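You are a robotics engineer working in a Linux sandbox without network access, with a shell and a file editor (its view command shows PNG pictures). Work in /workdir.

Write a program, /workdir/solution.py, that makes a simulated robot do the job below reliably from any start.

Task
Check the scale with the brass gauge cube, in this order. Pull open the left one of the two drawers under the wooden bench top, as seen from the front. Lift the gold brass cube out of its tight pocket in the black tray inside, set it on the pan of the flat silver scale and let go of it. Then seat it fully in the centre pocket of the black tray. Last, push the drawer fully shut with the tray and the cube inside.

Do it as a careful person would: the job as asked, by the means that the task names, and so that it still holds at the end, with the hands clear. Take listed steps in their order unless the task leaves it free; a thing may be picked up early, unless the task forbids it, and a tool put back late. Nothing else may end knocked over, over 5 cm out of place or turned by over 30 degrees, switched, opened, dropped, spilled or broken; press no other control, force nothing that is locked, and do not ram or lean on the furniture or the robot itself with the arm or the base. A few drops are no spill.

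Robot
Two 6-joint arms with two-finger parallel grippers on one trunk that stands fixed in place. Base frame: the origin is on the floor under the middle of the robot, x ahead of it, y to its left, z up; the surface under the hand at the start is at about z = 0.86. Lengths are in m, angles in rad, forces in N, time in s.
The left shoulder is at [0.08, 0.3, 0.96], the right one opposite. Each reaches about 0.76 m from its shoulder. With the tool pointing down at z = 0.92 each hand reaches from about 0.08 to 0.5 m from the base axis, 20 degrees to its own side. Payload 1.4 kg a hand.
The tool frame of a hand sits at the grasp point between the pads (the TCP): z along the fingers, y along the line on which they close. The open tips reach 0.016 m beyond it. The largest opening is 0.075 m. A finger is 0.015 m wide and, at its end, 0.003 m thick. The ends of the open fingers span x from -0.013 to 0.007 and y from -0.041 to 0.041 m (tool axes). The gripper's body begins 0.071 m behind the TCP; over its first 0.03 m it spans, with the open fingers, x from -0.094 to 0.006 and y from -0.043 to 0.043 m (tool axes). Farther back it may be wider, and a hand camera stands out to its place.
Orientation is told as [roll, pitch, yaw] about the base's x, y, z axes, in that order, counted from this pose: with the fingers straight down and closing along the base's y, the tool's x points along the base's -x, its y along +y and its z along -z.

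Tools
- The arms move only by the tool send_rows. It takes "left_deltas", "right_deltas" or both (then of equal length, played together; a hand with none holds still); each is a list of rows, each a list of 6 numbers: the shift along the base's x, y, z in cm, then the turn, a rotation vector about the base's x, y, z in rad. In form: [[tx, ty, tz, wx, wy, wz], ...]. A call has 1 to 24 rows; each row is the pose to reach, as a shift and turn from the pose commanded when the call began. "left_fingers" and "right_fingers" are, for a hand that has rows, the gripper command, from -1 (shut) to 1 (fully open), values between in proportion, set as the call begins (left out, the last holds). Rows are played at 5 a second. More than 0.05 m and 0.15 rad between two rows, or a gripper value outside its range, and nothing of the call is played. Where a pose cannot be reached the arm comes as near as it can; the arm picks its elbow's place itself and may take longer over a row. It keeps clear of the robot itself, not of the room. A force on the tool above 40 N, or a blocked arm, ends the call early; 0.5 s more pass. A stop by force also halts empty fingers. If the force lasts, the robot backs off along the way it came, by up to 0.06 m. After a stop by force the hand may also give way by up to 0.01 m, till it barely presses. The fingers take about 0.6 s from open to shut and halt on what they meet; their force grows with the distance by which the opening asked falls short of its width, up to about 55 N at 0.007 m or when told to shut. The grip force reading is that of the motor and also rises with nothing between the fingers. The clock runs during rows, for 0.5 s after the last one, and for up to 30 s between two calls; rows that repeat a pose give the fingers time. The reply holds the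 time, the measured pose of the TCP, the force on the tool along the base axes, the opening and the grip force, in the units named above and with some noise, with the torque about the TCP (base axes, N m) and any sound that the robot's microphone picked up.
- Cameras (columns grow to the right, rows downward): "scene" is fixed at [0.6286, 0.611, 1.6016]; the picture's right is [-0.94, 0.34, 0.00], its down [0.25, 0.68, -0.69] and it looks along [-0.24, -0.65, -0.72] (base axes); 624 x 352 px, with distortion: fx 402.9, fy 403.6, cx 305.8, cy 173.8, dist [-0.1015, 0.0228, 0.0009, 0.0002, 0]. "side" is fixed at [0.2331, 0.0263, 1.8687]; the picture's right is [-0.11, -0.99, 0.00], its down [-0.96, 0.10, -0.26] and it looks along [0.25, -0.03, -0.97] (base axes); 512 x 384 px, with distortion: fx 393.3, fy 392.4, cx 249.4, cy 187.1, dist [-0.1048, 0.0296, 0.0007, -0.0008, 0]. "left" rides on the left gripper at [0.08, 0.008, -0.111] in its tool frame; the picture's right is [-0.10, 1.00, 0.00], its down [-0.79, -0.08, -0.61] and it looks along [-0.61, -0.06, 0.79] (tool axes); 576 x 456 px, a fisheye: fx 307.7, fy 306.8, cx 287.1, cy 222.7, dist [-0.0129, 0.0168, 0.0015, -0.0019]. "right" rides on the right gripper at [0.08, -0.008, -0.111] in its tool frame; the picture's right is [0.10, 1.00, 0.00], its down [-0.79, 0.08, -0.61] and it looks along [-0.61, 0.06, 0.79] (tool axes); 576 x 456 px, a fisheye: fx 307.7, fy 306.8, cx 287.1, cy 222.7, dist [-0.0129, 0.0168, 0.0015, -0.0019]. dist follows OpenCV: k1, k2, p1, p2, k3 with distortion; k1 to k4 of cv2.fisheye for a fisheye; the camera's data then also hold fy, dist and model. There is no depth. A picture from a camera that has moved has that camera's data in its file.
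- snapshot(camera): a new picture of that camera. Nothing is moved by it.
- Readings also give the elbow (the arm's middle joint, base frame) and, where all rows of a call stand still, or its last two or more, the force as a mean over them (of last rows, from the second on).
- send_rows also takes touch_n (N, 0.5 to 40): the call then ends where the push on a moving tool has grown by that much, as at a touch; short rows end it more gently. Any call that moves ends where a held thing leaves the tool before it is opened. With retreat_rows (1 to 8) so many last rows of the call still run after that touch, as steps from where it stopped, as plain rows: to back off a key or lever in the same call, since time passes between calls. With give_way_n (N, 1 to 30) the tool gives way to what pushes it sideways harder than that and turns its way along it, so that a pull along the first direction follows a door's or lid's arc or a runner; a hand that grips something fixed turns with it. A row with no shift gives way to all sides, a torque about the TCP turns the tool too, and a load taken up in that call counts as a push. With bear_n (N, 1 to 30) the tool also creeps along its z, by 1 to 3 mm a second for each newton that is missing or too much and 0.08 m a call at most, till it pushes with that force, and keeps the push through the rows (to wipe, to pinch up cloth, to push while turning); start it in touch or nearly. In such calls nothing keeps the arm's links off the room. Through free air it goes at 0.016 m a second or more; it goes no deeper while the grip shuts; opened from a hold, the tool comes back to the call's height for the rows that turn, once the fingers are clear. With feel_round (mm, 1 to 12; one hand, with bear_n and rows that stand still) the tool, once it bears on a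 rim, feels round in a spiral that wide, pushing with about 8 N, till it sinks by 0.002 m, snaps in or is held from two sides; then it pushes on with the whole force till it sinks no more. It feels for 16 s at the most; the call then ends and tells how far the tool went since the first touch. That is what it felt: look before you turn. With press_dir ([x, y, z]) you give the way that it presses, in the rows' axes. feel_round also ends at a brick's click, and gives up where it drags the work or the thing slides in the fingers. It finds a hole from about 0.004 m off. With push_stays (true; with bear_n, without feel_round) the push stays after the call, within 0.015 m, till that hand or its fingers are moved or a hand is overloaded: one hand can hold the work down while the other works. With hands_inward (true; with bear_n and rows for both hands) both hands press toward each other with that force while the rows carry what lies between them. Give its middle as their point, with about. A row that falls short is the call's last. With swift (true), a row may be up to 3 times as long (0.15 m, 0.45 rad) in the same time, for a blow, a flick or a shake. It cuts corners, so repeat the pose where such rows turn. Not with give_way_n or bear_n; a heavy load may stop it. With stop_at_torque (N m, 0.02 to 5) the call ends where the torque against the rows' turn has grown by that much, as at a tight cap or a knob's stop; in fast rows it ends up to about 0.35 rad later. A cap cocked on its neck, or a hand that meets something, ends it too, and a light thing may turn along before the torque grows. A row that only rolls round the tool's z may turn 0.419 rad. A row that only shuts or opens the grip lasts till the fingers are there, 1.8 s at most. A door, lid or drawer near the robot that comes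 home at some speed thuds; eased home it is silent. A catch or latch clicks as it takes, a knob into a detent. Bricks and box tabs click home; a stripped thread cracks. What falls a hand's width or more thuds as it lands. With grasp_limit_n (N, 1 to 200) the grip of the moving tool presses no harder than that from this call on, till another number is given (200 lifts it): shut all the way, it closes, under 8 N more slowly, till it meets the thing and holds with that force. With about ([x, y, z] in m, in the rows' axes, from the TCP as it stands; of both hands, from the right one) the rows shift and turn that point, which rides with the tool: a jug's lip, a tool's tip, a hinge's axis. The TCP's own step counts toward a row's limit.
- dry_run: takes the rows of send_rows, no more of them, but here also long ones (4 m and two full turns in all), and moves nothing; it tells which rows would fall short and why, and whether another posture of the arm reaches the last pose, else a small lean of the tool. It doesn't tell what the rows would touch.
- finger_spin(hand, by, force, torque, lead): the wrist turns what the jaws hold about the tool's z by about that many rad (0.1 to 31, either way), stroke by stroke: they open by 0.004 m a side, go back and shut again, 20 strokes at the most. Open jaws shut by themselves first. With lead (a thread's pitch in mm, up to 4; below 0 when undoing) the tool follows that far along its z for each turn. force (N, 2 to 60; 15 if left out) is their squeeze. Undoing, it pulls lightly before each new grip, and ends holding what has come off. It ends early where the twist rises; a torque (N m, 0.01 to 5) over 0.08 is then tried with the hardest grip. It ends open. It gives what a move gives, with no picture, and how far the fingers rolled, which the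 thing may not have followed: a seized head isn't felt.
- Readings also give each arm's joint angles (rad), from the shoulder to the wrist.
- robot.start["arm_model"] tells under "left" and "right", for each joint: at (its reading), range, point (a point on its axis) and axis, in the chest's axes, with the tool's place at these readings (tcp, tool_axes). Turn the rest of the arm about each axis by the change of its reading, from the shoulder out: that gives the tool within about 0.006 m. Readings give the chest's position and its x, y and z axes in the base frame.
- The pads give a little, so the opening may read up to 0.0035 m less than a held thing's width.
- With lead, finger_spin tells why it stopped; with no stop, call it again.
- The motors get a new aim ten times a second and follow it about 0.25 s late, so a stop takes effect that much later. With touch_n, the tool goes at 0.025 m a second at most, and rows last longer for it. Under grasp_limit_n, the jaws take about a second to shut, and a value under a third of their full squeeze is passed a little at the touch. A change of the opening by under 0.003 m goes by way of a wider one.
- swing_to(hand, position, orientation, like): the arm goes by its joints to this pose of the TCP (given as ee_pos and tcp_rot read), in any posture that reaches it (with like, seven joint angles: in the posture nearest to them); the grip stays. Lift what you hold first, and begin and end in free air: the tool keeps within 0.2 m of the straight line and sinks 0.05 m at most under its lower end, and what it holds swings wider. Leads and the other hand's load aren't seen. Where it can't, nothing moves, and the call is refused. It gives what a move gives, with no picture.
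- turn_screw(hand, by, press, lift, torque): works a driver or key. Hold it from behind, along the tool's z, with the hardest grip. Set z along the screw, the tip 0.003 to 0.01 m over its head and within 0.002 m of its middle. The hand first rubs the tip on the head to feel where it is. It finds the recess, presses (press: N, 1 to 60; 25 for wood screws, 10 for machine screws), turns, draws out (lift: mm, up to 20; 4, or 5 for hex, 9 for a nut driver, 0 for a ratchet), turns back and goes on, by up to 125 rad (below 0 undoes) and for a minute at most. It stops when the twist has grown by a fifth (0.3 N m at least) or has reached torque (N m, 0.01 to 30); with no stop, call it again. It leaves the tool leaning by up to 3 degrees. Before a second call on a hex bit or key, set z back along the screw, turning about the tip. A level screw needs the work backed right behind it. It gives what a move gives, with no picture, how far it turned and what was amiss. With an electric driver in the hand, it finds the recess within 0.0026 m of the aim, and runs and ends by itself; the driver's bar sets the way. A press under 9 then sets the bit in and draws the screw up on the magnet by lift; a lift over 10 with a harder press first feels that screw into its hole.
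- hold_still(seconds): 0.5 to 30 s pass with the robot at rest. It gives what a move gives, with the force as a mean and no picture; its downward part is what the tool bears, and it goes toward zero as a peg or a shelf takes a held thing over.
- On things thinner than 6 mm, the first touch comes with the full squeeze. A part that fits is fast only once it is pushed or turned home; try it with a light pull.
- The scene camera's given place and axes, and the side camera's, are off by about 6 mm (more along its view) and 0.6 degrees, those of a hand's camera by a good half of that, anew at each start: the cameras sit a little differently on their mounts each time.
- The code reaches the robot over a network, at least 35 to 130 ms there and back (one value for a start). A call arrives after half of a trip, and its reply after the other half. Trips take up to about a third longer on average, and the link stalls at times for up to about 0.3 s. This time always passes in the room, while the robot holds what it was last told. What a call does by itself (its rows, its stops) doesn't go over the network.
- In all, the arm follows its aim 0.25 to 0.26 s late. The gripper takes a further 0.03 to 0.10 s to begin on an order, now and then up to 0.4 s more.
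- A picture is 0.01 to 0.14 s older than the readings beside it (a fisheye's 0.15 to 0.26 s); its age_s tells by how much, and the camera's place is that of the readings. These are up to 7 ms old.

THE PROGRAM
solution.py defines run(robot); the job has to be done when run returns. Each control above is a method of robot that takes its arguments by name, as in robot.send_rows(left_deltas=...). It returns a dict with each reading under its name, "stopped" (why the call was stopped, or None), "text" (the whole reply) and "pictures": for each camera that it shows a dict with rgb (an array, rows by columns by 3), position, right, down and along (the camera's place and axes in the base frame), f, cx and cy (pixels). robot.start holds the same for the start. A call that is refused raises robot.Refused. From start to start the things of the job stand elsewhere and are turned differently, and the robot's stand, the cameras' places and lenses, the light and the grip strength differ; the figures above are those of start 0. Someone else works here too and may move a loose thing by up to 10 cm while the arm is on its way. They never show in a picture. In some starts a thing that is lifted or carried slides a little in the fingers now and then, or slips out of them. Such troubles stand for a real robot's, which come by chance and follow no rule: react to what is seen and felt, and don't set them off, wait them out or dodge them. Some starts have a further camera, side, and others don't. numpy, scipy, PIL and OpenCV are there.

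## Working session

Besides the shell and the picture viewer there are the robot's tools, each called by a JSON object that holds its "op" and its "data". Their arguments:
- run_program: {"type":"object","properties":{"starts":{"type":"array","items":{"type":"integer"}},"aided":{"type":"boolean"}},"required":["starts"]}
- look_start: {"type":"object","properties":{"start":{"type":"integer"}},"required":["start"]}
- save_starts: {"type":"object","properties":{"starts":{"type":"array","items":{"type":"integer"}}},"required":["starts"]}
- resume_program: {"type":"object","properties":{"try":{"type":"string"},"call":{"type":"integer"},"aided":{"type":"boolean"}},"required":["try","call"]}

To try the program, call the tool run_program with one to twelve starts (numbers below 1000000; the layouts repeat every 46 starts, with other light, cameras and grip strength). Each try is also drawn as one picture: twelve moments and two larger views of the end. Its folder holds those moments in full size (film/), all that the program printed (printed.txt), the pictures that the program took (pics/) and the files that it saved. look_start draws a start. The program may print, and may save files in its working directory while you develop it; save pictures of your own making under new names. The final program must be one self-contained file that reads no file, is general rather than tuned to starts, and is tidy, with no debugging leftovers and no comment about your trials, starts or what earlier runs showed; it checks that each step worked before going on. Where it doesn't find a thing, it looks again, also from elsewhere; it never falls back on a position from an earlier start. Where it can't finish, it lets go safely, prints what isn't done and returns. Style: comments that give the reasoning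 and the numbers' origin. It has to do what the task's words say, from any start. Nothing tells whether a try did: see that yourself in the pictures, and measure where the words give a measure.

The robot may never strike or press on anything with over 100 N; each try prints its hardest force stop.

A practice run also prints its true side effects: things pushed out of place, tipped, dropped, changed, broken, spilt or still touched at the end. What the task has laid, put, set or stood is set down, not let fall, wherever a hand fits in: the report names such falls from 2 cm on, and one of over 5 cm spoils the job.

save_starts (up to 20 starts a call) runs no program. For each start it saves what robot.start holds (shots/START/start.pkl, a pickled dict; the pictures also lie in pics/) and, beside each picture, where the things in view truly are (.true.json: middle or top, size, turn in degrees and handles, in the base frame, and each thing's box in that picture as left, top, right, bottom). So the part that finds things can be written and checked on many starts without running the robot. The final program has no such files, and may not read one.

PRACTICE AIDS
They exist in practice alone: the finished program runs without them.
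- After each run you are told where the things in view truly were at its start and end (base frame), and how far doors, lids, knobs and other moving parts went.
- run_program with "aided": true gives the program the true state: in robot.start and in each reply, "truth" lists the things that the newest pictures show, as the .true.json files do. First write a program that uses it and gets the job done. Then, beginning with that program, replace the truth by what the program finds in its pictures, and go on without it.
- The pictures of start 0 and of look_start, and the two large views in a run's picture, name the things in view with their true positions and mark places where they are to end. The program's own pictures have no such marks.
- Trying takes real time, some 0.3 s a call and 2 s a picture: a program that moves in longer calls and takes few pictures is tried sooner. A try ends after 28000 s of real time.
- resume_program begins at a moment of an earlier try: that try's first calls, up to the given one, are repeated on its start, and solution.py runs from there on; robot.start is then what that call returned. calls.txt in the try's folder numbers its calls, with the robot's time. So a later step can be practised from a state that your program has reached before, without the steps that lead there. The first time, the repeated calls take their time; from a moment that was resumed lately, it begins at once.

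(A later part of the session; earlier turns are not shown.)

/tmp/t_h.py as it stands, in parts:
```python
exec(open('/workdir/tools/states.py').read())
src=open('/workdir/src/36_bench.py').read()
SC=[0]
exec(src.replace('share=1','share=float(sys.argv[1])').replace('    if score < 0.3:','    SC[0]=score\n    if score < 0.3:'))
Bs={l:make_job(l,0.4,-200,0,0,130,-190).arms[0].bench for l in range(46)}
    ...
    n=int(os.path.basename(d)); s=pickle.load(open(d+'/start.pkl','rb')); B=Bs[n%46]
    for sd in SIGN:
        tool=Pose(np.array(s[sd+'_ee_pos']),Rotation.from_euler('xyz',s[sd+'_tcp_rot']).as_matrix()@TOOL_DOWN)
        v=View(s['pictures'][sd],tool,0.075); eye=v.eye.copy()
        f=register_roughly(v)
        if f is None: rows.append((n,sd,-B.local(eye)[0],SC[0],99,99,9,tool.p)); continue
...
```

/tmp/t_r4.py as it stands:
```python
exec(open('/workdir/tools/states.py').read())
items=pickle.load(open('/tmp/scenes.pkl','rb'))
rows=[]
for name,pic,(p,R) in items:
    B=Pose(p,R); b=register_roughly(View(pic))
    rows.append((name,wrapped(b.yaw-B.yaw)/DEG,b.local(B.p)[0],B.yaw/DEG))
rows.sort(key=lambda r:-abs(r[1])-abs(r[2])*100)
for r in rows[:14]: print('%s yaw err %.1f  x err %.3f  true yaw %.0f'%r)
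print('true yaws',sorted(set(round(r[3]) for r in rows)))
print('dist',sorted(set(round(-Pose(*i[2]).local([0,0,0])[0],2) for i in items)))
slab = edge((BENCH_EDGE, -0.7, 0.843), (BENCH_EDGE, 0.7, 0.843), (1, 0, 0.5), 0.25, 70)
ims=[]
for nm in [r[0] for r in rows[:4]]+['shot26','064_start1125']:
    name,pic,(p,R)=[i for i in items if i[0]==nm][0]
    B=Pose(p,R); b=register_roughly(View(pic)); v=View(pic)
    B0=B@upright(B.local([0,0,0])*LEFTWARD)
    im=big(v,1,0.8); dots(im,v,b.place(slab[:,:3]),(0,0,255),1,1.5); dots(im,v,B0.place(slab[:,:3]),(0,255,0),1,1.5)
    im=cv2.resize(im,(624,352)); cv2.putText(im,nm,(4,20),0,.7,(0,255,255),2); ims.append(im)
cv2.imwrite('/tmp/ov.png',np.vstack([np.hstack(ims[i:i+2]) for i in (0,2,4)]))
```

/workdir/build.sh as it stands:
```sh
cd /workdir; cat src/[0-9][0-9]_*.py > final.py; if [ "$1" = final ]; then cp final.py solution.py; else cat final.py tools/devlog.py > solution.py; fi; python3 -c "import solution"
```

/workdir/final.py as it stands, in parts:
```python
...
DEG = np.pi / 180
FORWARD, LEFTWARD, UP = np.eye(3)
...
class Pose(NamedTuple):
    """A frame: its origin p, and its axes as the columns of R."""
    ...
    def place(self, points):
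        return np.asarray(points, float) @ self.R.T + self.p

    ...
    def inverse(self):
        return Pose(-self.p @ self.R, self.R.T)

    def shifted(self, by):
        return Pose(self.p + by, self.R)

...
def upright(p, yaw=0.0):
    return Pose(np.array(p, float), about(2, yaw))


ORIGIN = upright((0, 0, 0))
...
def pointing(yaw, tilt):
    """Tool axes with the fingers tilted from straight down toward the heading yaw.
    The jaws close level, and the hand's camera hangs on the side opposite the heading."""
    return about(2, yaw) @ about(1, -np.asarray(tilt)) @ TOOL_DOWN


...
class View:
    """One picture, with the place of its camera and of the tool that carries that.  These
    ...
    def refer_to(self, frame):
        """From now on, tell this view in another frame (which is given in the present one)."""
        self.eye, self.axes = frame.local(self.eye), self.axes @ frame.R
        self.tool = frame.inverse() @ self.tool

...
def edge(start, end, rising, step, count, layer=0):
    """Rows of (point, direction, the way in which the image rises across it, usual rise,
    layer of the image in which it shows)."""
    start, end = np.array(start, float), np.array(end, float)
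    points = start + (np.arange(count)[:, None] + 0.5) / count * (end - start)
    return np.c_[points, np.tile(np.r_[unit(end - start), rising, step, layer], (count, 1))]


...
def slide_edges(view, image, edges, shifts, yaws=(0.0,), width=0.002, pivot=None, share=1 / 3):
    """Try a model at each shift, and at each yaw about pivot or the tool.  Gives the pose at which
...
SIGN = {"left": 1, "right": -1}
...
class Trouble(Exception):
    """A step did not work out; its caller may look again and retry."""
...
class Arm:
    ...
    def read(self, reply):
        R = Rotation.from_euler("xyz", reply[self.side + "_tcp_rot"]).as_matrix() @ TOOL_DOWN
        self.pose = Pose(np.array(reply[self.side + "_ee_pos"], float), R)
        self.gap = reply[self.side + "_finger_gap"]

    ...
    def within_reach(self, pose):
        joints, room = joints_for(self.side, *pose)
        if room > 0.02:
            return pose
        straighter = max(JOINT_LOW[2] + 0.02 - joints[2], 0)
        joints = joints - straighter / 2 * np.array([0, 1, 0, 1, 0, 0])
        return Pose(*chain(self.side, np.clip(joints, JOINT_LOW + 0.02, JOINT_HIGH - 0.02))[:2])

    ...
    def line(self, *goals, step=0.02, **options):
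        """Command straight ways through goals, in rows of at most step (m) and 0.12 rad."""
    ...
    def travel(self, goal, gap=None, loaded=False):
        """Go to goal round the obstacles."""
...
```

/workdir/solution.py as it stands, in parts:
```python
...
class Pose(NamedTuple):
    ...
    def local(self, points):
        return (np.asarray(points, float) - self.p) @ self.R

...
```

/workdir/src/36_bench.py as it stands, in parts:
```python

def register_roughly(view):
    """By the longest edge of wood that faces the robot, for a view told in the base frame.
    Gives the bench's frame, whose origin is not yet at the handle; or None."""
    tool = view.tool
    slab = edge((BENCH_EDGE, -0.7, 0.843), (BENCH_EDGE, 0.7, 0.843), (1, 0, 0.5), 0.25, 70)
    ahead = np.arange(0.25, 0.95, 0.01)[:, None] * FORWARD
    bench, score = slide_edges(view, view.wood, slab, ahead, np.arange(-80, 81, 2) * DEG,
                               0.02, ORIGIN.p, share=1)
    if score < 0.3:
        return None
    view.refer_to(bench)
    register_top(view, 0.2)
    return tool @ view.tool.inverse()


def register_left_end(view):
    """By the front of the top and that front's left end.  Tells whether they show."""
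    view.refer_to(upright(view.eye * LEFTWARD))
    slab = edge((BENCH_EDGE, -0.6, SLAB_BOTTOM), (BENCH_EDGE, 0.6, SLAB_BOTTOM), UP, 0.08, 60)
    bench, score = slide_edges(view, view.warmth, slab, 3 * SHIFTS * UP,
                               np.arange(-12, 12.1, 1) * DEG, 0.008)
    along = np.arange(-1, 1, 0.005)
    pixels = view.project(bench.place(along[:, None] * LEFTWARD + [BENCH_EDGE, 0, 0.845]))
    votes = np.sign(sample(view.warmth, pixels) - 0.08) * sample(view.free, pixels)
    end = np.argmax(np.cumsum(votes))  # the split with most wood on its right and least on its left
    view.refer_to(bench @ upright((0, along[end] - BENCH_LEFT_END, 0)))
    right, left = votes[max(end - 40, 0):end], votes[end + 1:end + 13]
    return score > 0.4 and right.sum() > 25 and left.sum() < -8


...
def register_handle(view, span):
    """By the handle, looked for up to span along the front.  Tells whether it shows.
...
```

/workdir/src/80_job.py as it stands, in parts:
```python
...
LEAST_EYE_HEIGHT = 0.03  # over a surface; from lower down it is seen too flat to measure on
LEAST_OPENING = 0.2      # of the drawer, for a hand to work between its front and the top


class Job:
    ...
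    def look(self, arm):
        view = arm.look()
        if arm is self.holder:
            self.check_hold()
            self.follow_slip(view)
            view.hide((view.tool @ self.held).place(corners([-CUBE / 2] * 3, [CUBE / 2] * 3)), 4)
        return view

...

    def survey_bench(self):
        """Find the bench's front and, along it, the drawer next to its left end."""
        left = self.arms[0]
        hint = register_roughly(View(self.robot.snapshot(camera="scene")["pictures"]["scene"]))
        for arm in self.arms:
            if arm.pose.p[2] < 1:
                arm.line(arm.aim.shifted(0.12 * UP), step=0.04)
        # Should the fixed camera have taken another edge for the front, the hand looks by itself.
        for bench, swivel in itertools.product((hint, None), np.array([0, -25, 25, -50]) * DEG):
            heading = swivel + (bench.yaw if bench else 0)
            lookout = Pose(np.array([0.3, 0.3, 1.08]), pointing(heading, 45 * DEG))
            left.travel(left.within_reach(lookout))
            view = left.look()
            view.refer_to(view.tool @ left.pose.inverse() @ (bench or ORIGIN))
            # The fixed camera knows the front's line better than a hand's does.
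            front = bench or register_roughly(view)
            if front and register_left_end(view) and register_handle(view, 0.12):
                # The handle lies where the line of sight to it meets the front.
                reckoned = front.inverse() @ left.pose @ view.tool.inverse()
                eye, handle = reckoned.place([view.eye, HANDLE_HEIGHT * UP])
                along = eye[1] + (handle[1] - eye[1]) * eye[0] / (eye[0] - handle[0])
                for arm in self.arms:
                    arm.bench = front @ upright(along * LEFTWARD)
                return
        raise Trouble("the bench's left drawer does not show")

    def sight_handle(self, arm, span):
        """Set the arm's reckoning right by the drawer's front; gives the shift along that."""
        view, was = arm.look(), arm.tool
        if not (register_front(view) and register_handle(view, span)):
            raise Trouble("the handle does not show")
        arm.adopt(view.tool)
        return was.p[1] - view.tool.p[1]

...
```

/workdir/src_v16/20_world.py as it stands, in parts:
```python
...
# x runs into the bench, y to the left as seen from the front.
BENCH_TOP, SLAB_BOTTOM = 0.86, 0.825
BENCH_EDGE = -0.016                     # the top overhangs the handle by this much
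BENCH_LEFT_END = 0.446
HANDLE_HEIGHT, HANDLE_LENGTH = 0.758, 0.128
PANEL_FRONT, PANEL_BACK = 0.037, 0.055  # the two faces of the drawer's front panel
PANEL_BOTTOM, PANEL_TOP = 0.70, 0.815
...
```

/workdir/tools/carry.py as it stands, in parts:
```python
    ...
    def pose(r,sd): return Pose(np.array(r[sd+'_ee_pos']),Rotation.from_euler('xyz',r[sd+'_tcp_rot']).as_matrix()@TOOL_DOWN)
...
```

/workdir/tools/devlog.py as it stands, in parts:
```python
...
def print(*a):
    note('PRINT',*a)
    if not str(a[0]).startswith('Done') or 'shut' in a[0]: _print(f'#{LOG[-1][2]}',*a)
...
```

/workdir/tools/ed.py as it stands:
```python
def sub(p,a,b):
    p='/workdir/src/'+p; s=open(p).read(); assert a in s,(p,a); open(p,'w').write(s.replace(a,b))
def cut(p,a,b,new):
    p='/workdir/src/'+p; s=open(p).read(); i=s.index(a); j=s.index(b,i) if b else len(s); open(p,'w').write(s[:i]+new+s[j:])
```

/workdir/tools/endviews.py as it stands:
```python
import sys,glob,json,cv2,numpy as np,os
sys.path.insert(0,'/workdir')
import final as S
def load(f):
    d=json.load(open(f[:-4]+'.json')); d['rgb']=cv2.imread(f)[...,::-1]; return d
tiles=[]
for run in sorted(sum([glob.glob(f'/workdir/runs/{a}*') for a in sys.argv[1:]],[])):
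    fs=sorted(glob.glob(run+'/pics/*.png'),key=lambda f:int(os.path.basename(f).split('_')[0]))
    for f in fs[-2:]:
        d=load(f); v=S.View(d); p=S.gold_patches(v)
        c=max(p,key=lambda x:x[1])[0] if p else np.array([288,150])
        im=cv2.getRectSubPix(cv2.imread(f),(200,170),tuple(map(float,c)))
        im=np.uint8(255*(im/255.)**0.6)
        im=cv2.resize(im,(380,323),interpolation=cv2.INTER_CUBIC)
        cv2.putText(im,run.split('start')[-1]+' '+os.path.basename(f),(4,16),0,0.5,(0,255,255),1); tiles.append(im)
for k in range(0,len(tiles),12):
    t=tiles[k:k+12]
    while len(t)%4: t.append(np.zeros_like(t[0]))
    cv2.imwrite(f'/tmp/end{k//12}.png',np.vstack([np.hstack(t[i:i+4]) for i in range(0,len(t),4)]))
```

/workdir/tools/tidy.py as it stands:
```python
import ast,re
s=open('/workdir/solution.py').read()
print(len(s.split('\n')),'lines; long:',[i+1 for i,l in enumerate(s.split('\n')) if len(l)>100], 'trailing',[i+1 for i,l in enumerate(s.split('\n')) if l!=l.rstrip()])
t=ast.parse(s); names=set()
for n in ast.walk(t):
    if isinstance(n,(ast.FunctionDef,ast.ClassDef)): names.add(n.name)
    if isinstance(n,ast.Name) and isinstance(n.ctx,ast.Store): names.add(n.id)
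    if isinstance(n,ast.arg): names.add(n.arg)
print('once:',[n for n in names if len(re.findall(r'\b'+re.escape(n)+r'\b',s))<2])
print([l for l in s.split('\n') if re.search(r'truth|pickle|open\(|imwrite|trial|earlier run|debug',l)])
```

```bash
cd /workdir && cat > /tmp/e.py <<'EOF'
exec(open('/workdir/tools/ed.py').read())
cut('36_bench.py','def register_roughly','    if score < 0.3','''def register_roughly(view, share):
    """By the wood's long edges that face the robot, for a view told in the base frame that may
    take in this share of them.  Gives the bench's frame, with its origin anywhere along the
    front; or None.  The shelf counts a little too, so that it is not taken for the top."""
    tool = view.tool
    edges = np.vstack([edge((x, -0.7, z), (x, 0.7, z), rising, 0.25, count)
                       for x, z, rising, count in ((BENCH_EDGE, SLAB_MIDDLE, (1, 0, 0.5), 70),
                                                   (SHELF_EDGE, SHELF_TOP, (3, 0, 0), 21))])
    ahead = np.arange(0.25, 0.95, 0.01)[:, None] * FORWARD
    bench, score = slide_edges(view, view.wood, edges, ahead, np.arange(-80, 81, 2) * DEG,
                               0.02, ORIGIN.p, share)
''')
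sub('36_bench.py','[BENCH_EDGE, 0, 0.845]','[BENCH_EDGE, 0, SLAB_MIDDLE]')
sub('20_world.py','BENCH_TOP, SLAB_BOTTOM = 0.86, 0.825','BENCH_TOP, SLAB_MIDDLE, SLAB_BOTTOM = 0.86, 0.843, 0.825')
sub('20_world.py','BENCH_LEFT_END = 0.446\n','BENCH_LEFT_END = 0.446\nSHELF_EDGE, SHELF_TOP = 0.04, 0.25      # the wooden shelf between the legs\n')
cut('80_job.py','    def survey_bench','    def sight_handle','''    def fronts(self):
        """Yield the line of the bench's front as the fixed camera sees it, and then as either
        hand does.  The hand's lean spoils that measure unless it is nearly above the front."""
        yield register_roughly(View(self.robot.snapshot(camera="scene")["pictures"]["scene"]), 1)
        for arm in self.arms[::-1]:
            held_out = np.array([0.5, 0.3 * SIGN[arm.side], LOOKOUT_HEIGHT])
            arm.travel(arm.within_reach(Pose(held_out, pointing(0, 10 * DEG))))
            view = arm.look()
            view.refer_to(view.tool @ arm.pose.inverse())
            front = register_roughly(view, 1 / 3)
            if abs(view.eye[0]) < view.eye[2] - BENCH_TOP:
                yield front

    def survey_bench(self):
        """Find the bench's front and, along it, the drawer next to its left end."""
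        left = self.arms[0]
        for arm in self.arms:
            if arm.pose.p[2] < 1:
                arm.line(arm.aim.shifted(0.12 * UP), step=0.04)
        for front in filter(None, self.fronts()):
            for heading in front.yaw + np.array([0, 25, -25]) * DEG:
                lookout = Pose(np.array([0.3, 0.3, LOOKOUT_HEIGHT]), pointing(heading, 45 * DEG))
                left.travel(left.within_reach(lookout))
                view = left.look()
                view.refer_to(view.tool @ left.pose.inverse() @ front)
                if register_left_end(view) and register_handle(view, 0.12):
                    # The handle lies where the line of sight to it meets the front.
                    reckoned = front.inverse() @ left.pose @ view.tool.inverse()
                    eye, handle = reckoned.place([view.eye, HANDLE_HEIGHT * UP])
                    along = eye[1] + (handle[1] - eye[1]) * eye[0] / (eye[0] - handle[0])
                    for arm in self.arms:
                        arm.bench = front @ upright(along * LEFTWARD)
                    return
        raise Trouble("the bench's left drawer does not show")

''')
sub('80_job.py','''LEAST_OPENING = 0.2      # of the drawer, for a hand to work between its front and the top
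''','''LEAST_OPENING = 0.2      # of the drawer, for a hand to work between its front and the top
LOOKOUT_HEIGHT = 1.08    # clear of what lies on the bench, wherever that stands
''')
EOF
python3 /tmp/e.py; sh build.sh final; python3 tools/tidy.py; sed -i 's/register_roughly(View(pic))/register_roughly(View(pic),1)/g' /tmp/t_r4.py; python3 /tmp/t_r4.py | head -8; sed -i "s/f=register_roughly(v)/f=register_roughly(v,1\/3)/; s/    for sd in SIGN:/    for sd in SIGN:\n        if s[sd+'_ee_pos'][2]<1: continue/" /tmp/t_h.py; python3 /tmp/t_h.py 1
```

```text
1915 lines; long: [] trailing []
once: ['__matmul__', 'run']
[]
shot1 yaw err 1.5  x err 0.017  true yaw -0
063_start1112 yaw err 1.0  x err 0.020  true yaw -0
shot19 yaw err 1.5  x err 0.015  true yaw -0
064_start1132 yaw err 1.0  x err 0.020  true yaw -0
057_start1078 yaw err -0.5  x err 0.024  true yaw -45
064_start1127 yaw err 0.5  x err 0.024  true yaw -45
shot56 yaw err 0.5  x err 0.023  true yaw -0
064_start1129 yaw err -0.5  x err 0.022  true yaw -45
50 right d 0.07 score 0.85 angle 18.7 yaw err 3.5 x err 0.109 [ 0.2445 -0.4782  1.0306]
20 right d 0.12 score 0.91 angle 9.3 yaw err 2.0 x err 0.057 [ 0.2278 -0.4942  1.036 ]
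21 left d 0.40 score 0.86 angle 5.2 yaw err 5.0 x err 0.065 [0.3075 0.2978 1.0328]
49 left d 0.39 score 0.90 angle 5.2 yaw err -3.0 x err 0.074 [0.3215 0.2997 1.0304]
2027 left d 0.39 score 0.91 angle 5.1 yaw err -3.0 x err 0.072 [0.3216 0.2995 1.0302]
42 right d 0.32 score 1.00 angle 4.3 yaw err 6.0 x err -0.008 [ 0.2441 -0.1234  1.0329]
37 left d 0.40 score 0.91 angle 3.1 yaw err -1.5 x err 0.044 [0.3103 0.3011 1.0323]
4 right d 0.07 score 0.81 angle 2.8 yaw err 2.5 x err -0.007 [ 0.2446 -0.4782  1.032 ]
-1 0.1 3 score min 0.81 angle [ 2.8 15.5 18.7] yaw [2.5 3.3 3.5] x [0.01  0.089 0.109]
0.1 0.2 3 score min 0.91 angle [1.8 7.8 9.3] yaw [1.  1.8 2. ] x [0.011 0.048 0.057]
0.2 0.3 7 score min 0.99 angle [1.1 2.5 2.8] yaw [1.5 3.2 3.5] x [0.003 0.009 0.013]
0.3 0.4 12 score min 0.86 angle [2.5 5.1 5.2] yaw [3.  4.8 6. ] x [0.014 0.071 0.074]
0.4 1 99 score min 0.56 angle [2.5 5.1 8.9] yaw [ 3.   8.1 15.5] x [0.028 0.062 0.093]
```

```bash
cd /workdir && sh build.sh final; cat >> solution.py <<'EOF'


_true_rough = register_roughly


def register_roughly(view, share):
    found = _true_rough(view, share)
    print("hand" if view.fisheye else "scene", found and (round(-found.local(ORIGIN.p)[0], 3), round(found.yaw / DEG, 1)), view.eye.round(2))
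    if view.fisheye:
        return found
    return [upright((0.2, 0.8, 0), 76 * DEG), None][int(abs(view.focal[0]) * 10) % 2]
EOF
python3 -c "import solution"
```

```text
(no output)
```

{"op": "run_program", "data": {"starts": [1124,1125,1129,1132,1134,1112]}}

```text
start 1124: the program ran to its end; ended at 219 s after 146 calls; force stops 0; side effects: none; picture: runs/067_start1124/film.png
truly, at the start (base frame, m): left inspection bench drawer middle [0.851, -0.237, 0.737], slid to 0.0 (shut 0.0, open 0.445); parts scale pan top [0.684, -0.331, 0.878], turned -135.0 degrees; parts scale tare button middle [0.572, -0.296, 0.879], slid to -0.0 (shut 0.0, open 0.002); hand brush middle [0.318, -0.573, 0.899], turned -132.0 degrees; parts scale middle [0.672, -0.318, 0.869], turned -135.0 degrees
truly, at the end (base frame, m): left inspection bench drawer middle [0.851, -0.237, 0.737], slid to -0.0 (shut 0.0, open 0.445); parts scale pan top [0.684, -0.331, 0.878], turned -135.0 degrees; hand brush middle [0.318, -0.573, 0.899], turned -132.0 degrees; parts scale tare button middle [0.572, -0.296, 0.879], slid to -0.0 (shut 0.0, open 0.002)
truly, parts that move: left inspection bench drawer slides from 0 (shut) to 445 (open) mm: 0 at the start, 0 to 412.4 on the way, -0 at the end; parts scale tare button slides from 0 (shut) to 2 (open) mm: -0 at the start, -0 to -0 on the way, -0 at the end; press ram slides from 0 (shut) to 38 (open) mm: -0 at the start, -0 to -0 on the way, -0 at the end; press lever turns from 0 (shut) to 90 (open) degrees: -0 at the start, -0 to -0 on the way, -0 at the end
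scene (np.float64(0.576), np.float64(-45.0)) [-0.5   0.72  1.71]
hand (np.float64(0.568), np.float64(-48.0)) [-0.07  0.08  1.13]
Done: open the left drawer.
Done: set the cube on the scale.
Done: seat the cube in the centre pocket.
Done: shut the drawer.

start 1125: the program ran to its end; ended at 306 s after 214 calls; force stops 0; side effects: none; picture: runs/067_start1125/film.png
truly, at the start (base frame, m): left inspection bench drawer middle [0.819, -0.016, 0.737], slid to 0.0 (shut 0.0, open 0.445); parts scale pan top [0.768, -0.2, 0.878], turned -90.0 degrees; parts scale tare button middle [0.664, -0.255, 0.879], slid to -0.0 (shut 0.0, open 0.002)
truly, at the end (base frame, m): left inspection bench drawer middle [0.819, -0.016, 0.737], slid to -0.0 (shut 0.0, open 0.445); parts scale pan top [0.768, -0.2, 0.878], turned -90.0 degrees
truly, parts that move: left inspection bench drawer slides from 0 (shut) to 445 (open) mm: 0 at the start, 0 to 366.8 on the way, -0 at the end; parts scale tare button slides from 0 (shut) to 2 (open) mm: -0 at the start, -0 to -0 on the way, -0 at the end; press ram slides from 0 (shut) to 38 (open) mm: -0 at the start, -0 to -0 on the way, -0 at the end; press lever turns from 0 (shut) to 90 (open) degrees: -0 at the start, -0 to -0 on the way, -0 at the end; right inspection bench drawer slides from 0 (shut) to 445 (open) mm: 0 at the start, 0 to 0 on the way, 0 at the end
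scene (np.float64(0.628), np.float64(0.0)) [-0.28 -0.63  1.66]
hand (np.float64(0.6), np.float64(3.0)) [-0.22 -0.35  1.14]
Done: open the left drawer.
Setback: the cube has slipped out of the fingers.
Done: set the cube on the scale.
Done: seat the cube in the centre pocket.
Done: shut the drawer.

start 1129: the program ran to its end; ended at 257 s after 169 calls; force stops 1, the hardest at 40 N; side effects: none; picture: runs/067_start1129/film.png
truly, at the start (base frame, m): left inspection bench drawer middle [0.851, -0.167, 0.737], slid to 0.0 (shut 0.0, open 0.445); parts scale pan top [0.684, -0.26, 0.878], turned -135.0 degrees; parts scale tare button middle [0.572, -0.226, 0.879], slid to -0.0 (shut 0.0, open 0.002); hand brush middle [0.318, -0.502, 0.899], turned -132.0 degrees; parts scale middle [0.672, -0.247, 0.869], turned -135.0 degrees; inspection card middle [0.537, -0.636, 0.86], turned -131.0 degrees; right inspection bench drawer middle [0.35, -0.667, 0.737], slid to 0.0 (shut 0.0, open 0.445)
truly, at the end (base frame, m): left inspection bench drawer middle [0.851, -0.167, 0.737], slid to -0.0 (shut 0.0, open 0.445); brass cube middle [0.793, -0.181, 0.727], turned 45.0 degrees; parts scale pan top [0.684, -0.26, 0.878], turned -135.0 degrees; hand brush middle [0.318, -0.502, 0.899], turned -132.0 degrees; inspection card middle [0.537, -0.636, 0.86], turned -131.0 degrees
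truly, parts that move: left inspection bench drawer slides from 0 (shut) to 445 (open) mm: 0 at the start, 0 to 439.1 on the way, -0 at the end; parts scale tare button slides from 0 (shut) to 2 (open) mm: -0 at the start, -0 to -0 on the way, -0 at the end; right inspection bench drawer slides from 0 (shut) to 445 (open) mm: 0 at the start, 0 to 0 on the way, 0 at the end; press ram slides from 0 (shut) to 38 (open) mm: -0 at the start, -0 to -0 on the way, -0 at the end; press lever turns from 0 (shut) to 90 (open) degrees: -0 at the start, -0 to -0 on the way, -0 at the end
scene (np.float64(0.5), np.float64(-45.5)) [-1.21  0.38  1.67]
hand (np.float64(0.509), np.float64(-42.5)) [-0.01  0.03  1.13]
Done: open the left drawer.
Done: set the cube on the scale.
Done: seat the cube in the centre pocket.
Done: shut the drawer.

start 1132: the program ran to its end; ended at 225 s after 154 calls; force stops 0; side effects: none; picture: runs/067_start1132/film.png
truly, at the start (base frame, m): left inspection bench drawer middle [0.819, -0.116, 0.737], slid to 0.0 (shut 0.0, open 0.445); parts scale pan top [0.768, -0.3, 0.878], turned -90.0 degrees; parts scale tare button middle [0.664, -0.355, 0.879], slid to -0.0 (shut 0.0, open 0.002)
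truly, at the end (base frame, m): left inspection bench drawer middle [0.819, -0.116, 0.737], slid to -0.0 (shut 0.0, open 0.445); parts scale pan top [0.768, -0.3, 0.878], turned -90.0 degrees
truly, parts that move: left inspection bench drawer slides from 0 (shut) to 445 (open) mm: 0 at the start, 0 to 350.1 on the way, -0 at the end; parts scale tare button slides from 0 (shut) to 2 (open) mm: -0 at the start, -0 to -0 on the way, -0 at the end; press ram slides from 0 (shut) to 38 (open) mm: -0 at the start, -0 to -0 on the way, -0 at the end; press lever turns from 0 (shut) to 90 (open) degrees: -0 at the start, -0 to -0 on the way, -0 at the end; right inspection bench drawer slides from 0 (shut) to 445 (open) mm: 0 at the start, 0 to 0 on the way, 0 at the end
scene (np.float64(0.602), np.float64(0.0)) [-0.59 -1.07  2.31]
hand (np.float64(0.606), np.float64(3.5)) [-0.23 -0.37  1.13]
Done: open the left drawer.
Done: set the cube on the scale.
Done: seat the cube in the centre pocket.
Done: shut the drawer.

start 1134: the program ran to its end; ended at 263 s after 161 calls; force stops 0; side effects: none; picture: runs/067_start1134/film.png
truly, at the start (base frame, m): left inspection bench drawer middle [0.78, -0.167, 0.737], slid to 0.0 (shut 0.0, open 0.445); parts scale pan top [0.614, -0.26, 0.878], turned -135.0 degrees; parts scale tare button middle [0.501, -0.226, 0.879], slid to -0.0 (shut 0.0, open 0.002); parts scale middle [0.601, -0.247, 0.869], turned -135.0 degrees; hand brush middle [0.247, -0.502, 0.899], turned -132.0 degrees; inspection card middle [0.467, -0.636, 0.86], turned -131.0 degrees; right inspection bench drawer middle [0.28, -0.667, 0.737], slid to 0.0 (shut 0.0, open 0.445); blue cube tray middle [0.771, -0.064, 0.865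], turned -135.0 degrees
truly, at the end (base frame, m): left inspection bench drawer middle [0.78, -0.167, 0.737], slid to -0.0 (shut 0.0, open 0.445); brass cube middle [0.767, -0.138, 0.727], turned 42.0 degrees; parts scale pan top [0.614, -0.26, 0.878], turned -135.0 degrees; hand brush middle [0.247, -0.502, 0.899], turned -132.0 degrees; inspection card middle [0.467, -0.636, 0.86], turned -131.0 degrees; parts scale tare button middle [0.501, -0.226, 0.879], slid to -0.0 (shut 0.0, open 0.002); right inspection bench drawer middle [0.28, -0.667, 0.737], slid to 0.0 (shut 0.0, open 0.445)
truly, parts that move: left inspection bench drawer slides from 0 (shut) to 445 (open) mm: 0 at the start, 0 to 374 on the way, -0 at the end; parts scale tare button slides from 0 (shut) to 2 (open) mm: -0 at the start, -0 to -0 on the way, -0 at the end; right inspection bench drawer slides from 0 (shut) to 445 (open) mm: 0 at the start, 0 to 0 on the way, 0 at the end; press ram slides from 0 (shut) to 38 (open) mm: -0 at the start, -0 to -0 on the way, -0 at the end; press lever turns from 0 (shut) to 90 (open) degrees: -0 at the start, -0 to -0 on the way, -0 at the end
scene (np.float64(0.46), np.float64(-46.0)) [-0.74  1.16  1.65]
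hand (np.float64(0.479), np.float64(-45.0)) [0.02 0.03 1.12]
Done: open the left drawer.
Done: set the cube on the scale.
Done: seat the cube in the centre pocket.
Done: shut the drawer.

start 1112: the program ran to its end; ended at 22 s after 27 calls; force stops 0; side effects: none; picture: runs/067_start1112/film.png
truly, at the start (base frame, m): left inspection bench drawer middle [0.869, 0.034, 0.737], slid to 0.0 (shut 0.0, open 0.445); parts scale pan top [0.818, -0.15, 0.878], turned -90.0 degrees; parts scale tare button middle [0.714, -0.205, 0.879], slid to -0.0 (shut 0.0, open 0.002)
truly, at the end (base frame, m): left inspection bench drawer middle [0.869, 0.034, 0.737], slid to 0.0 (shut 0.0, open 0.445); parts scale pan top [0.818, -0.15, 0.878], turned -90.0 degrees
truly, parts that move: left inspection bench drawer slides from 0 (shut) to 445 (open) mm: 0 at the start, 0 to 0 on the way, 0 at the end; parts scale tare button slides from 0 (shut) to 2 (open) mm: -0 at the start, -0 to -0 on the way, -0 at the end
scene (np.float64(0.656), np.float64(1.0)) [-0.47 -0.63  1.6 ]
hand (np.float64(0.676), np.float64(-2.0)) [-0.27 -0.27  1.13]
hand (np.float64(0.674), np.float64(0.0)) [-0.28  0.27  1.13]
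Setback: the bench's left drawer does not show.
scene (np.float64(0.656), np.float64(1.0)) [-0.47 -0.63  1.6 ]
hand (np.float64(0.676), np.float64(-2.0)) [-0.27 -0.27  1.13]
hand (np.float64(0.674), np.float64(0.0)) [-0.28  0.29  1.13]
Setback: the bench's left drawer does not show.
scene (np.float64(0.656), np.float64(1.0)) [-0.47 -0.63  1.6 ]
hand (np.float64(0.676), np.float64(-2.0)) [-0.27 -0.27  1.13]
hand (np.float64(0.674), np.float64(0.0)) [-0.28  0.29  1.13]
Setback: the bench's left drawer does not show.
scene (np.float64(0.656), np.float64(1.0)) [-0.47 -0.63  1.6 ]
hand (np.float64(0.676), np.float64(-2.0)) [-0.27 -0.27  1.13]
hand (np.float64(0.674), np.float64(-0.0)) [-0.28  0.29  1.13]
Setback: the bench's left drawer does not show.
scene (np.float64(0.656), np.float64(1.0)) [-0.47 -0.63  1.6 ]
hand (np.float64(0.676), np.float64(-2.0)) [-0.27 -0.27  1.13]
hand (np.float64(0.674), np.float64(-0.0)) [-0.28  0.29  1.13]
Setback: the bench's left drawer does not show.
Not done, since the bench's left drawer does not show: open the left drawer; set the cube on the scale; seat the cube in the centre pocket; shut the drawer.
```

```bash
cd /workdir && cat > /tmp/e.py <<'EOF'
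exec(open('/workdir/tools/ed.py').read())
sub('80_job.py','''hand does.  The hand's lean spoils that measure unless it is nearly above the front."""''','''hand does, held out towards it."""''')
sub('80_job.py','''            if abs(view.eye[0]) < view.eye[2] - BENCH_TOP:
''','''            if abs(view.eye[0]) < 0.4:  # from further off, the hand's lean spoils the measure
''')
EOF
python3 /tmp/e.py; sh build.sh final; python3 tools/tidy.py; rm -rf src_v17; cp -r src src_v17; cp solution.py solution_final_v17.py; md5sum solution.py
```

```text
1915 lines; long: [] trailing []
once: ['__matmul__', 'run']
[]
76146d145ed7d71e2bcdd4de5279bb36  solution.py
```

{"op": "run_program", "data": {"starts": [1129,1135,1136,1137,1138,1139,1140,1141,1142,1143,1144,1145]}}

```text
start 1129: the program ran to its end; ended at 245 s after 162 calls; force stops 0; side effects: none; picture: runs/068_start1129/film.png
truly, at the start (base frame, m): left inspection bench drawer middle [0.851, -0.167, 0.737], slid to 0.0 (shut 0.0, open 0.445); parts scale pan top [0.684, -0.26, 0.878], turned -135.0 degrees; parts scale tare button middle [0.572, -0.226, 0.879], slid to -0.0 (shut 0.0, open 0.002); hand brush middle [0.318, -0.502, 0.899], turned -132.0 degrees; parts scale middle [0.672, -0.247, 0.869], turned -135.0 degrees; inspection card middle [0.537, -0.636, 0.86], turned -131.0 degrees; right inspection bench drawer middle [0.35, -0.667, 0.737], slid to 0.0 (shut 0.0, open 0.445)
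truly, at the end (base frame, m): left inspection bench drawer middle [0.851, -0.167, 0.737], slid to -0.0 (shut 0.0, open 0.445); brass cube middle [0.793, -0.177, 0.727], turned -135.0 degrees; parts scale pan top [0.684, -0.26, 0.878], turned -135.0 degrees; hand brush middle [0.318, -0.502, 0.899], turned -132.0 degrees; inspection card middle [0.537, -0.636, 0.86], turned -131.0 degrees; right inspection bench drawer middle [0.35, -0.667, 0.737], slid to 0.0 (shut 0.0, open 0.445); microfibre cloth middle [0.131, -0.812, 0.863]
truly, parts that move: left inspection bench drawer slides from 0 (shut) to 445 (open) mm: 0 at the start, 0 to 436.2 on the way, -0 at the end; parts scale tare button slides from 0 (shut) to 2 (open) mm: -0 at the start, -0 to -0 on the way, -0 at the end; right inspection bench drawer slides from 0 (shut) to 445 (open) mm: 0 at the start, 0 to 0 on the way, 0 at the end; press ram slides from 0 (shut) to 38 (open) mm: -0 at the start, -0 to -0 on the way, -0 at the end; press lever turns from 0 (shut) to 90 (open) degrees: -0 at the start, -0 to -0 on the way, -0 at the end
Done: open the left drawer.
Done: set the cube on the scale.
Done: seat the cube in the centre pocket.
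Done: shut the drawer.

start 1135: the program ran to its end; ended at 357 s after 238 calls; force stops 0; side effects: none; picture: runs/068_start1135/film.png
truly, at the start (base frame, m): left inspection bench drawer middle [0.869, 0.034, 0.737], slid to 0.0 (shut 0.0, open 0.445); parts scale pan top [0.818, -0.15, 0.878], turned -90.0 degrees; parts scale tare button middle [0.714, -0.205, 0.879], slid to -0.0 (shut 0.0, open 0.002)
truly, at the end (base frame, m): left inspection bench drawer middle [0.869, 0.034, 0.737], slid to -0.0 (shut 0.0, open 0.445); brass cube middle [0.841, -0.153, 0.727], turned -1.0 degrees; parts scale pan top [0.818, -0.15, 0.878], turned -90.0 degrees
truly, parts that move: left inspection bench drawer slides from 0 (shut) to 445 (open) mm: 0 at the start, 0 to 419.8 on the way, -0 at the end; parts scale tare button slides from 0 (shut) to 2 (open) mm: -0 at the start, -0 to -0 on the way, -0 at the end; press ram slides from 0 (shut) to 38 (open) mm: -0 at the start, -0 to -0 on the way, -0 at the end
Done: open the left drawer.
Setback: the cube is not where it was.
Done: set the cube on the scale.
Done: seat the cube in the centre pocket.
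Done: shut the drawer.

start 1136: the program ran to its end; ended at 195 s after 124 calls; force stops 0; side effects: none; picture: runs/068_start1136/film.png
truly, at the start (base frame, m): left inspection bench drawer middle [0.816, -0.131, 0.737], slid to 0.0 (shut 0.0, open 0.445); parts scale pan top [0.649, -0.225, 0.878], turned -135.0 degrees; hand brush middle [0.283, -0.467, 0.899], turned -132.0 degrees; inspection card middle [0.502, -0.601, 0.86], turned -131.0 degrees; right inspection bench drawer middle [0.315, -0.632, 0.737], slid to 0.0 (shut 0.0, open 0.445); reject dish middle [0.431, -0.757, 0.881], turned -135.0 degrees; microfibre cloth middle [0.096, -0.777, 0.863]; parts scale tare button middle [0.537, -0.19, 0.879], slid to -0.0 (shut 0.0, open 0.002)
truly, at the end (base frame, m): left inspection bench drawer middle [0.816, -0.131, 0.737], slid to -0.0 (shut 0.0, open 0.445); brass cube middle [0.811, -0.334, 0.727], turned -45.0 degrees; parts scale pan top [0.649, -0.225, 0.878], turned -135.0 degrees; hand brush middle [0.283, -0.467, 0.899], turned -132.0 degrees; inspection card middle [0.502, -0.601, 0.86], turned -131.0 degrees; right inspection bench drawer middle [0.315, -0.632, 0.737], slid to 0.0 (shut 0.0, open 0.445); parts scale tare button middle [0.537, -0.19, 0.879], slid to -0.0 (shut 0.0, open 0.002); reject dish middle [0.431, -0.757, 0.881], turned -135.0 degrees; microfibre cloth middle [0.096, -0.777, 0.863]
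truly, parts that move: left inspection bench drawer slides from 0 (shut) to 445 (open) mm: 0 at the start, 0 to 410.3 on the way, -0 at the end; right inspection bench drawer slides from 0 (shut) to 445 (open) mm: 0 at the start, 0 to 0 on the way, 0 at the end; parts scale tare button slides from 0 (shut) to 2 (open) mm: -0 at the start, -0 to -0 on the way, -0 at the end; press ram slides from 0 (shut) to 38 (open) mm: -0 at the start, -0 to -0 on the way, -0 at the end; press lever turns from 0 (shut) to 90 (open) degrees: -0 at the start, -0 to -0 on the way, -0 at the end
Done: open the left drawer.
Done: set the cube on the scale.
Done: seat the cube in the centre pocket.
Done: shut the drawer.

start 1137: the program ran to its end; ended at 236 s after 157 calls; force stops 0; side effects: none; picture: runs/068_start1137/film.png
truly, at the start (base frame, m): left inspection bench drawer middle [0.819, -0.016, 0.737], slid to 0.0 (shut 0.0, open 0.445); parts scale pan top [0.768, -0.2, 0.878], turned -90.0 degrees
truly, at the end (base frame, m): left inspection bench drawer middle [0.819, -0.016, 0.737], slid to -0.0 (shut 0.0, open 0.445); parts scale pan top [0.768, -0.2, 0.878], turned -90.0 degrees
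truly, parts that move: left inspection bench drawer slides from 0 (shut) to 445 (open) mm: 0 at the start, 0 to 371.2 on the way, -0 at the end; parts scale tare button slides from 0 (shut) to 2 (open) mm: -0 at the start, -0 to -0 on the way, -0 at the end; press ram slides from 0 (shut) to 38 (open) mm: -0 at the start, -0 to -0 on the way, -0 at the end; press lever turns from 0 (shut) to 90 (open) degrees: -0 at the start, -0 to -0 on the way, -0 at the end
Done: open the left drawer.
Done: set the cube on the scale.
Done: seat the cube in the centre pocket.
Done: shut the drawer.

start 1138: the program ran to its end; ended at 278 s after 186 calls; force stops 0; side effects: none; picture: runs/068_start1138/film.png
truly, at the start (base frame, m): left inspection bench drawer middle [0.819, -0.016, 0.737], slid to 0.0 (shut 0.0, open 0.445); parts scale pan top [0.768, -0.2, 0.878], turned -90.0 degrees; parts scale tare button middle [0.664, -0.255, 0.879], slid to -0.0 (shut 0.0, open 0.002)
truly, at the end (base frame, m): left inspection bench drawer middle [0.819, -0.016, 0.737], slid to -0.0 (shut 0.0, open 0.445); parts scale pan top [0.768, -0.2, 0.878], turned -90.0 degrees
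truly, parts that move: left inspection bench drawer slides from 0 (shut) to 445 (open) mm: 0 at the start, 0 to 383.1 on the way, -0 at the end; parts scale tare button slides from 0 (shut) to 2 (open) mm: -0 at the start, -0 to -0 on the way, -0 at the end; press ram slides from 0 (shut) to 38 (open) mm: -0 at the start, -0 to -0 on the way, -0 at the end; press lever turns from 0 (shut) to 90 (open) degrees: -0 at the start, -0 to -0 on the way, -0 at the end
Done: open the left drawer.
Done: set the cube on the scale.
Done: seat the cube in the centre pocket.
Done: shut the drawer.

start 1139: the program ran to its end; ended at 246 s after 152 calls; force stops 0; side effects: none; picture: runs/068_start1139/film.png
truly, at the start (base frame, m): left inspection bench drawer middle [0.816, -0.131, 0.737], slid to 0.0 (shut 0.0, open 0.445); parts scale pan top [0.649, -0.225, 0.878], turned -135.0 degrees; parts scale tare button middle [0.537, -0.19, 0.879], slid to -0.0 (shut 0.0, open 0.002); hand brush middle [0.283, -0.467, 0.899], turned -132.0 degrees; parts scale middle [0.636, -0.212, 0.869], turned -135.0 degrees; inspection card middle [0.502, -0.601, 0.86], turned -131.0 degrees; right inspection bench drawer middle [0.315, -0.632, 0.737], slid to 0.0 (shut 0.0, open 0.445)
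truly, at the end (base frame, m): left inspection bench drawer middle [0.816, -0.131, 0.737], slid to -0.0 (shut 0.0, open 0.445); brass cube middle [0.749, -0.162, 0.727], turned -135.0 degrees; parts scale pan top [0.649, -0.225, 0.878], turned -135.0 degrees; hand brush middle [0.283, -0.467, 0.899], turned -132.0 degrees; inspection card middle [0.502, -0.601, 0.86], turned -131.0 degrees; right inspection bench drawer middle [0.315, -0.632, 0.737], slid to 0.0 (shut 0.0, open 0.445); microfibre cloth middle [0.096, -0.777, 0.863]; reject dish middle [0.431, -0.757, 0.881], turned -135.0 degrees
truly, parts that move: left inspection bench drawer slides from 0 (shut) to 445 (open) mm: 0 at the start, 0 to 422 on the way, -0 at the end; parts scale tare button slides from 0 (shut) to 2 (open) mm: -0 at the start, -0 to -0 on the way, -0 at the end; right inspection bench drawer slides from 0 (shut) to 445 (open) mm: 0 at the start, 0 to 0 on the way, 0 at the end; press ram slides from 0 (shut) to 38 (open) mm: -0 at the start, -0 to -0 on the way, -0 at the end; press lever turns from 0 (shut) to 90 (open) degrees: -0 at the start, -0 to -0 on the way, -0 at the end
Done: open the left drawer.
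Done: set the cube on the scale.
Done: seat the cube in the centre pocket.
Done: shut the drawer.

start 1140: the program ran to its end; ended at 251 s after 166 calls; force stops 2, the hardest at 40 N; side effects: none; picture: runs/068_start1140/film.png
truly, at the start (base frame, m): left inspection bench drawer middle [0.851, -0.167, 0.737], slid to 0.0 (shut 0.0, open 0.445); parts scale pan top [0.684, -0.26, 0.878], turned -135.0 degrees; parts scale tare button middle [0.572, -0.226, 0.879], slid to -0.0 (shut 0.0, open 0.002); hand brush middle [0.318, -0.502, 0.899], turned -132.0 degrees
truly, at the end (base frame, m): left inspection bench drawer middle [0.851, -0.167, 0.737], slid to -0.0 (shut 0.0, open 0.445); brass cube middle [0.853, -0.375, 0.727], turned 80.0 degrees; parts scale pan top [0.684, -0.26, 0.878], turned -135.0 degrees; hand brush middle [0.318, -0.502, 0.899], turned -132.0 degrees; inspection card middle [0.537, -0.636, 0.86], turned -131.0 degrees; parts scale tare button middle [0.572, -0.226, 0.879], slid to -0.0 (shut 0.0, open 0.002); right inspection bench drawer middle [0.35, -0.667, 0.737], slid to 0.0 (shut 0.0, open 0.445)
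truly, parts that move: left inspection bench drawer slides from 0 (shut) to 445 (open) mm: 0 at the start, 0 to 441.3 on the way, -0 at the end; parts scale tare button slides from 0 (shut) to 2 (open) mm: -0 at the start, -0 to -0 on the way, -0 at the end; right inspection bench drawer slides from 0 (shut) to 445 (open) mm: 0 at the start, 0 to 0 on the way, 0 at the end; press ram slides from 0 (shut) to 38 (open) mm: -0 at the start, -0 to -0 on the way, -0 at the end; press lever turns from 0 (shut) to 90 (open) degrees: -0 at the start, -0 to -0 on the way, -0 at the end
Done: open the left drawer.
Done: set the cube on the scale.
Setback: the cube has slipped out of the fingers.
Setback: the cube is not where it was.
Done: seat the cube in the centre pocket.
Done: shut the drawer.

start 1141: the program ran to its end; ended at 240 s after 159 calls; force stops 0; side effects: none; picture: runs/068_start1141/film.png
truly, at the start (base frame, m): left inspection bench drawer middle [0.819, -0.016, 0.737], slid to 0.0 (shut 0.0, open 0.445); parts scale pan top [0.768, -0.2, 0.878], turned -90.0 degrees; parts scale tare button middle [0.664, -0.255, 0.879], slid to -0.0 (shut 0.0, open 0.002)
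truly, at the end (base frame, m): left inspection bench drawer middle [0.819, -0.016, 0.737], slid to 0.0 (shut 0.0, open 0.445); parts scale pan top [0.768, -0.2, 0.878], turned -90.0 degrees
truly, parts that move: left inspection bench drawer slides from 0 (shut) to 445 (open) mm: 0 at the start, 0 to 372.4 on the way, 0 at the end; parts scale tare button slides from 0 (shut) to 2 (open) mm: -0 at the start, -0 to -0 on the way, -0 at the end; press ram slides from 0 (shut) to 38 (open) mm: -0 at the start, -0 to -0 on the way, -0 at the end; press lever turns from 0 (shut) to 90 (open) degrees: -0 at the start, -0 to -0 on the way, -0 at the end; right inspection bench drawer slides from 0 (shut) to 445 (open) mm: 0 at the start, 0 to 0 on the way, 0 at the end
Done: open the left drawer.
Done: set the cube on the scale.
Done: seat the cube in the centre pocket.
Done: shut the drawer.

start 1142: the program ran to its end; ended at 281 s after 187 calls; force stops 0; side effects: none; picture: runs/068_start1142/film.png
truly, at the start (base frame, m): left inspection bench drawer middle [0.82, 0.184, 0.737], slid to 0.0 (shut 0.0, open 0.445); parts scale pan top [0.768, 0.0, 0.878], turned -90.0 degrees
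truly, at the end (base frame, m): left inspection bench drawer middle [0.82, 0.184, 0.737], slid to -0.0 (shut 0.0, open 0.445); brass cube middle [0.782, -0.074, 0.727], turned -90.0 degrees; parts scale pan top [0.768, 0.0, 0.878], turned -90.0 degrees; black sample tray middle centre pocket top [0.781, -0.073, 0.715], turned -91.0 degrees
truly, parts that move: left inspection bench drawer slides from 0 (shut) to 445 (open) mm: 0 at the start, 0 to 384.4 on the way, -0 at the end; parts scale tare button slides from 0 (shut) to 2 (open) mm: -0 at the start, -0 to -0 on the way, -0 at the end; press ram slides from 0 (shut) to 38 (open) mm: -0 at the start, -0 to -0 on the way, -0 at the end; press lever turns from 0 (shut) to 90 (open) degrees: -0 at the start, -0 to -0 on the way, -0 at the end
Done: open the left drawer.
Setback: the cube has slipped out of the fingers.
Done: set the cube on the scale.
Done: seat the cube in the centre pocket.
Done: shut the drawer.

start 1143: the program ran to its end; ended at 300 s after 213 calls; force stops 0; side effects: none; picture: runs/068_start1143/film.png
truly, at the start (base frame, m): left inspection bench drawer middle [0.869, 0.034, 0.737], slid to 0.0 (shut 0.0, open 0.445); parts scale pan top [0.818, -0.15, 0.878], turned -90.0 degrees; parts scale tare button middle [0.714, -0.205, 0.879], slid to -0.0 (shut 0.0, open 0.002)
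truly, at the end (base frame, m): left inspection bench drawer middle [0.869, 0.034, 0.737], slid to -0.0 (shut 0.0, open 0.445); brass cube middle [0.877, -0.105, 0.727], turned 91.0 degrees; parts scale pan top [0.818, -0.15, 0.878], turned -90.0 degrees
truly, parts that move: left inspection bench drawer slides from 0 (shut) to 445 (open) mm: 0 at the start, 0 to 412.5 on the way, -0 at the end; parts scale tare button slides from 0 (shut) to 2 (open) mm: -0 at the start, -0 to -0 on the way, -0 at the end; press ram slides from 0 (shut) to 38 (open) mm: -0 at the start, -0 to -0 on the way, -0 at the end; press lever turns from 0 (shut) to 90 (open) degrees: -0 at the start, -0 to -0 on the way, -0 at the end
Done: open the left drawer.
Setback: the scale has been moved.
Done: set the cube on the scale.
Done: seat the cube in the centre pocket.
Done: shut the drawer.

start 1144: the program ran to its end; ended at 460 s after 303 calls; force stops 0; side effects: none; picture: runs/068_start1144/film.png
truly, at the start (base frame, m): left inspection bench drawer middle [0.819, -0.016, 0.737], slid to 0.0 (shut 0.0, open 0.445); parts scale pan top [0.768, -0.2, 0.878], turned -90.0 degrees
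truly, at the end (base frame, m): left inspection bench drawer middle [0.819, -0.016, 0.737], slid to -0.0 (shut 0.0, open 0.445); parts scale pan top [0.768, -0.2, 0.878], turned -90.0 degrees
truly, parts that move: left inspection bench drawer slides from 0 (shut) to 445 (open) mm: 0 at the start, 0 to 416.8 on the way, -0 at the end; parts scale tare button slides from 0 (shut) to 2 (open) mm: -0 at the start, -0 to -0 on the way, -0 at the end; press ram slides from 0 (shut) to 38 (open) mm: -0 at the start, -0 to -0 on the way, -0 at the end; press lever turns from 0 (shut) to 90 (open) degrees: -0 at the start, -0 to -0 on the way, -0 at the end
Done: open the left drawer.
Done: set the cube on the scale.
Setback: the cube has slipped out of the fingers.
Setback: the cube has slipped out of the fingers.
Setback: the fingers did not close squarely on the cube.
Done: seat the cube in the centre pocket.
Done: shut the drawer.

start 1145: the program ran to its end; ended at 285 s after 197 calls; force stops 0; side effects: none; picture: runs/068_start1145/film.png
truly, at the start (base frame, m): left inspection bench drawer middle [0.819, 0.084, 0.737], slid to 0.0 (shut 0.0, open 0.445); parts scale pan top [0.768, -0.1, 0.878], turned -90.0 degrees; hand brush middle [0.68, -0.53, 0.899], turned -87.0 degrees; parts scale middle [0.75, -0.1, 0.869], turned -90.0 degrees
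truly, at the end (base frame, m): left inspection bench drawer middle [0.819, 0.084, 0.737], slid to -0.0 (shut 0.0, open 0.445); parts scale pan top [0.768, -0.1, 0.878], turned -90.0 degrees
truly, parts that move: left inspection bench drawer slides from 0 (shut) to 445 (open) mm: 0 at the start, 0 to 359.4 on the way, -0 at the end; press ram slides from 0 (shut) to 38 (open) mm: -0 at the start, -0 to -0 on the way, -0 at the end; parts scale tare button slides from 0 (shut) to 2 (open) mm: -0 at the start, -0 to -0 on the way, -0 at the end; press lever turns from 0 (shut) to 90 (open) degrees: -0 at the start, -0 to -0 on the way, -0 at the end; right inspection bench drawer slides from 0 (shut) to 445 (open) mm: 0 at the start, 0 to 0 on the way, 0 at the end
Done: open the left drawer.
Done: set the cube on the scale.
Done: seat the cube in the centre pocket.
Done: shut the drawer.
```

```bash
cd /workdir && python3 tools/panviews.py 068_ ; python3 tools/endviews.py 068_; ls /tmp/pan*.png /tmp/end*.png
```

```text
/tmp/end0.png
/tmp/end1.png
/tmp/pan0.png
```

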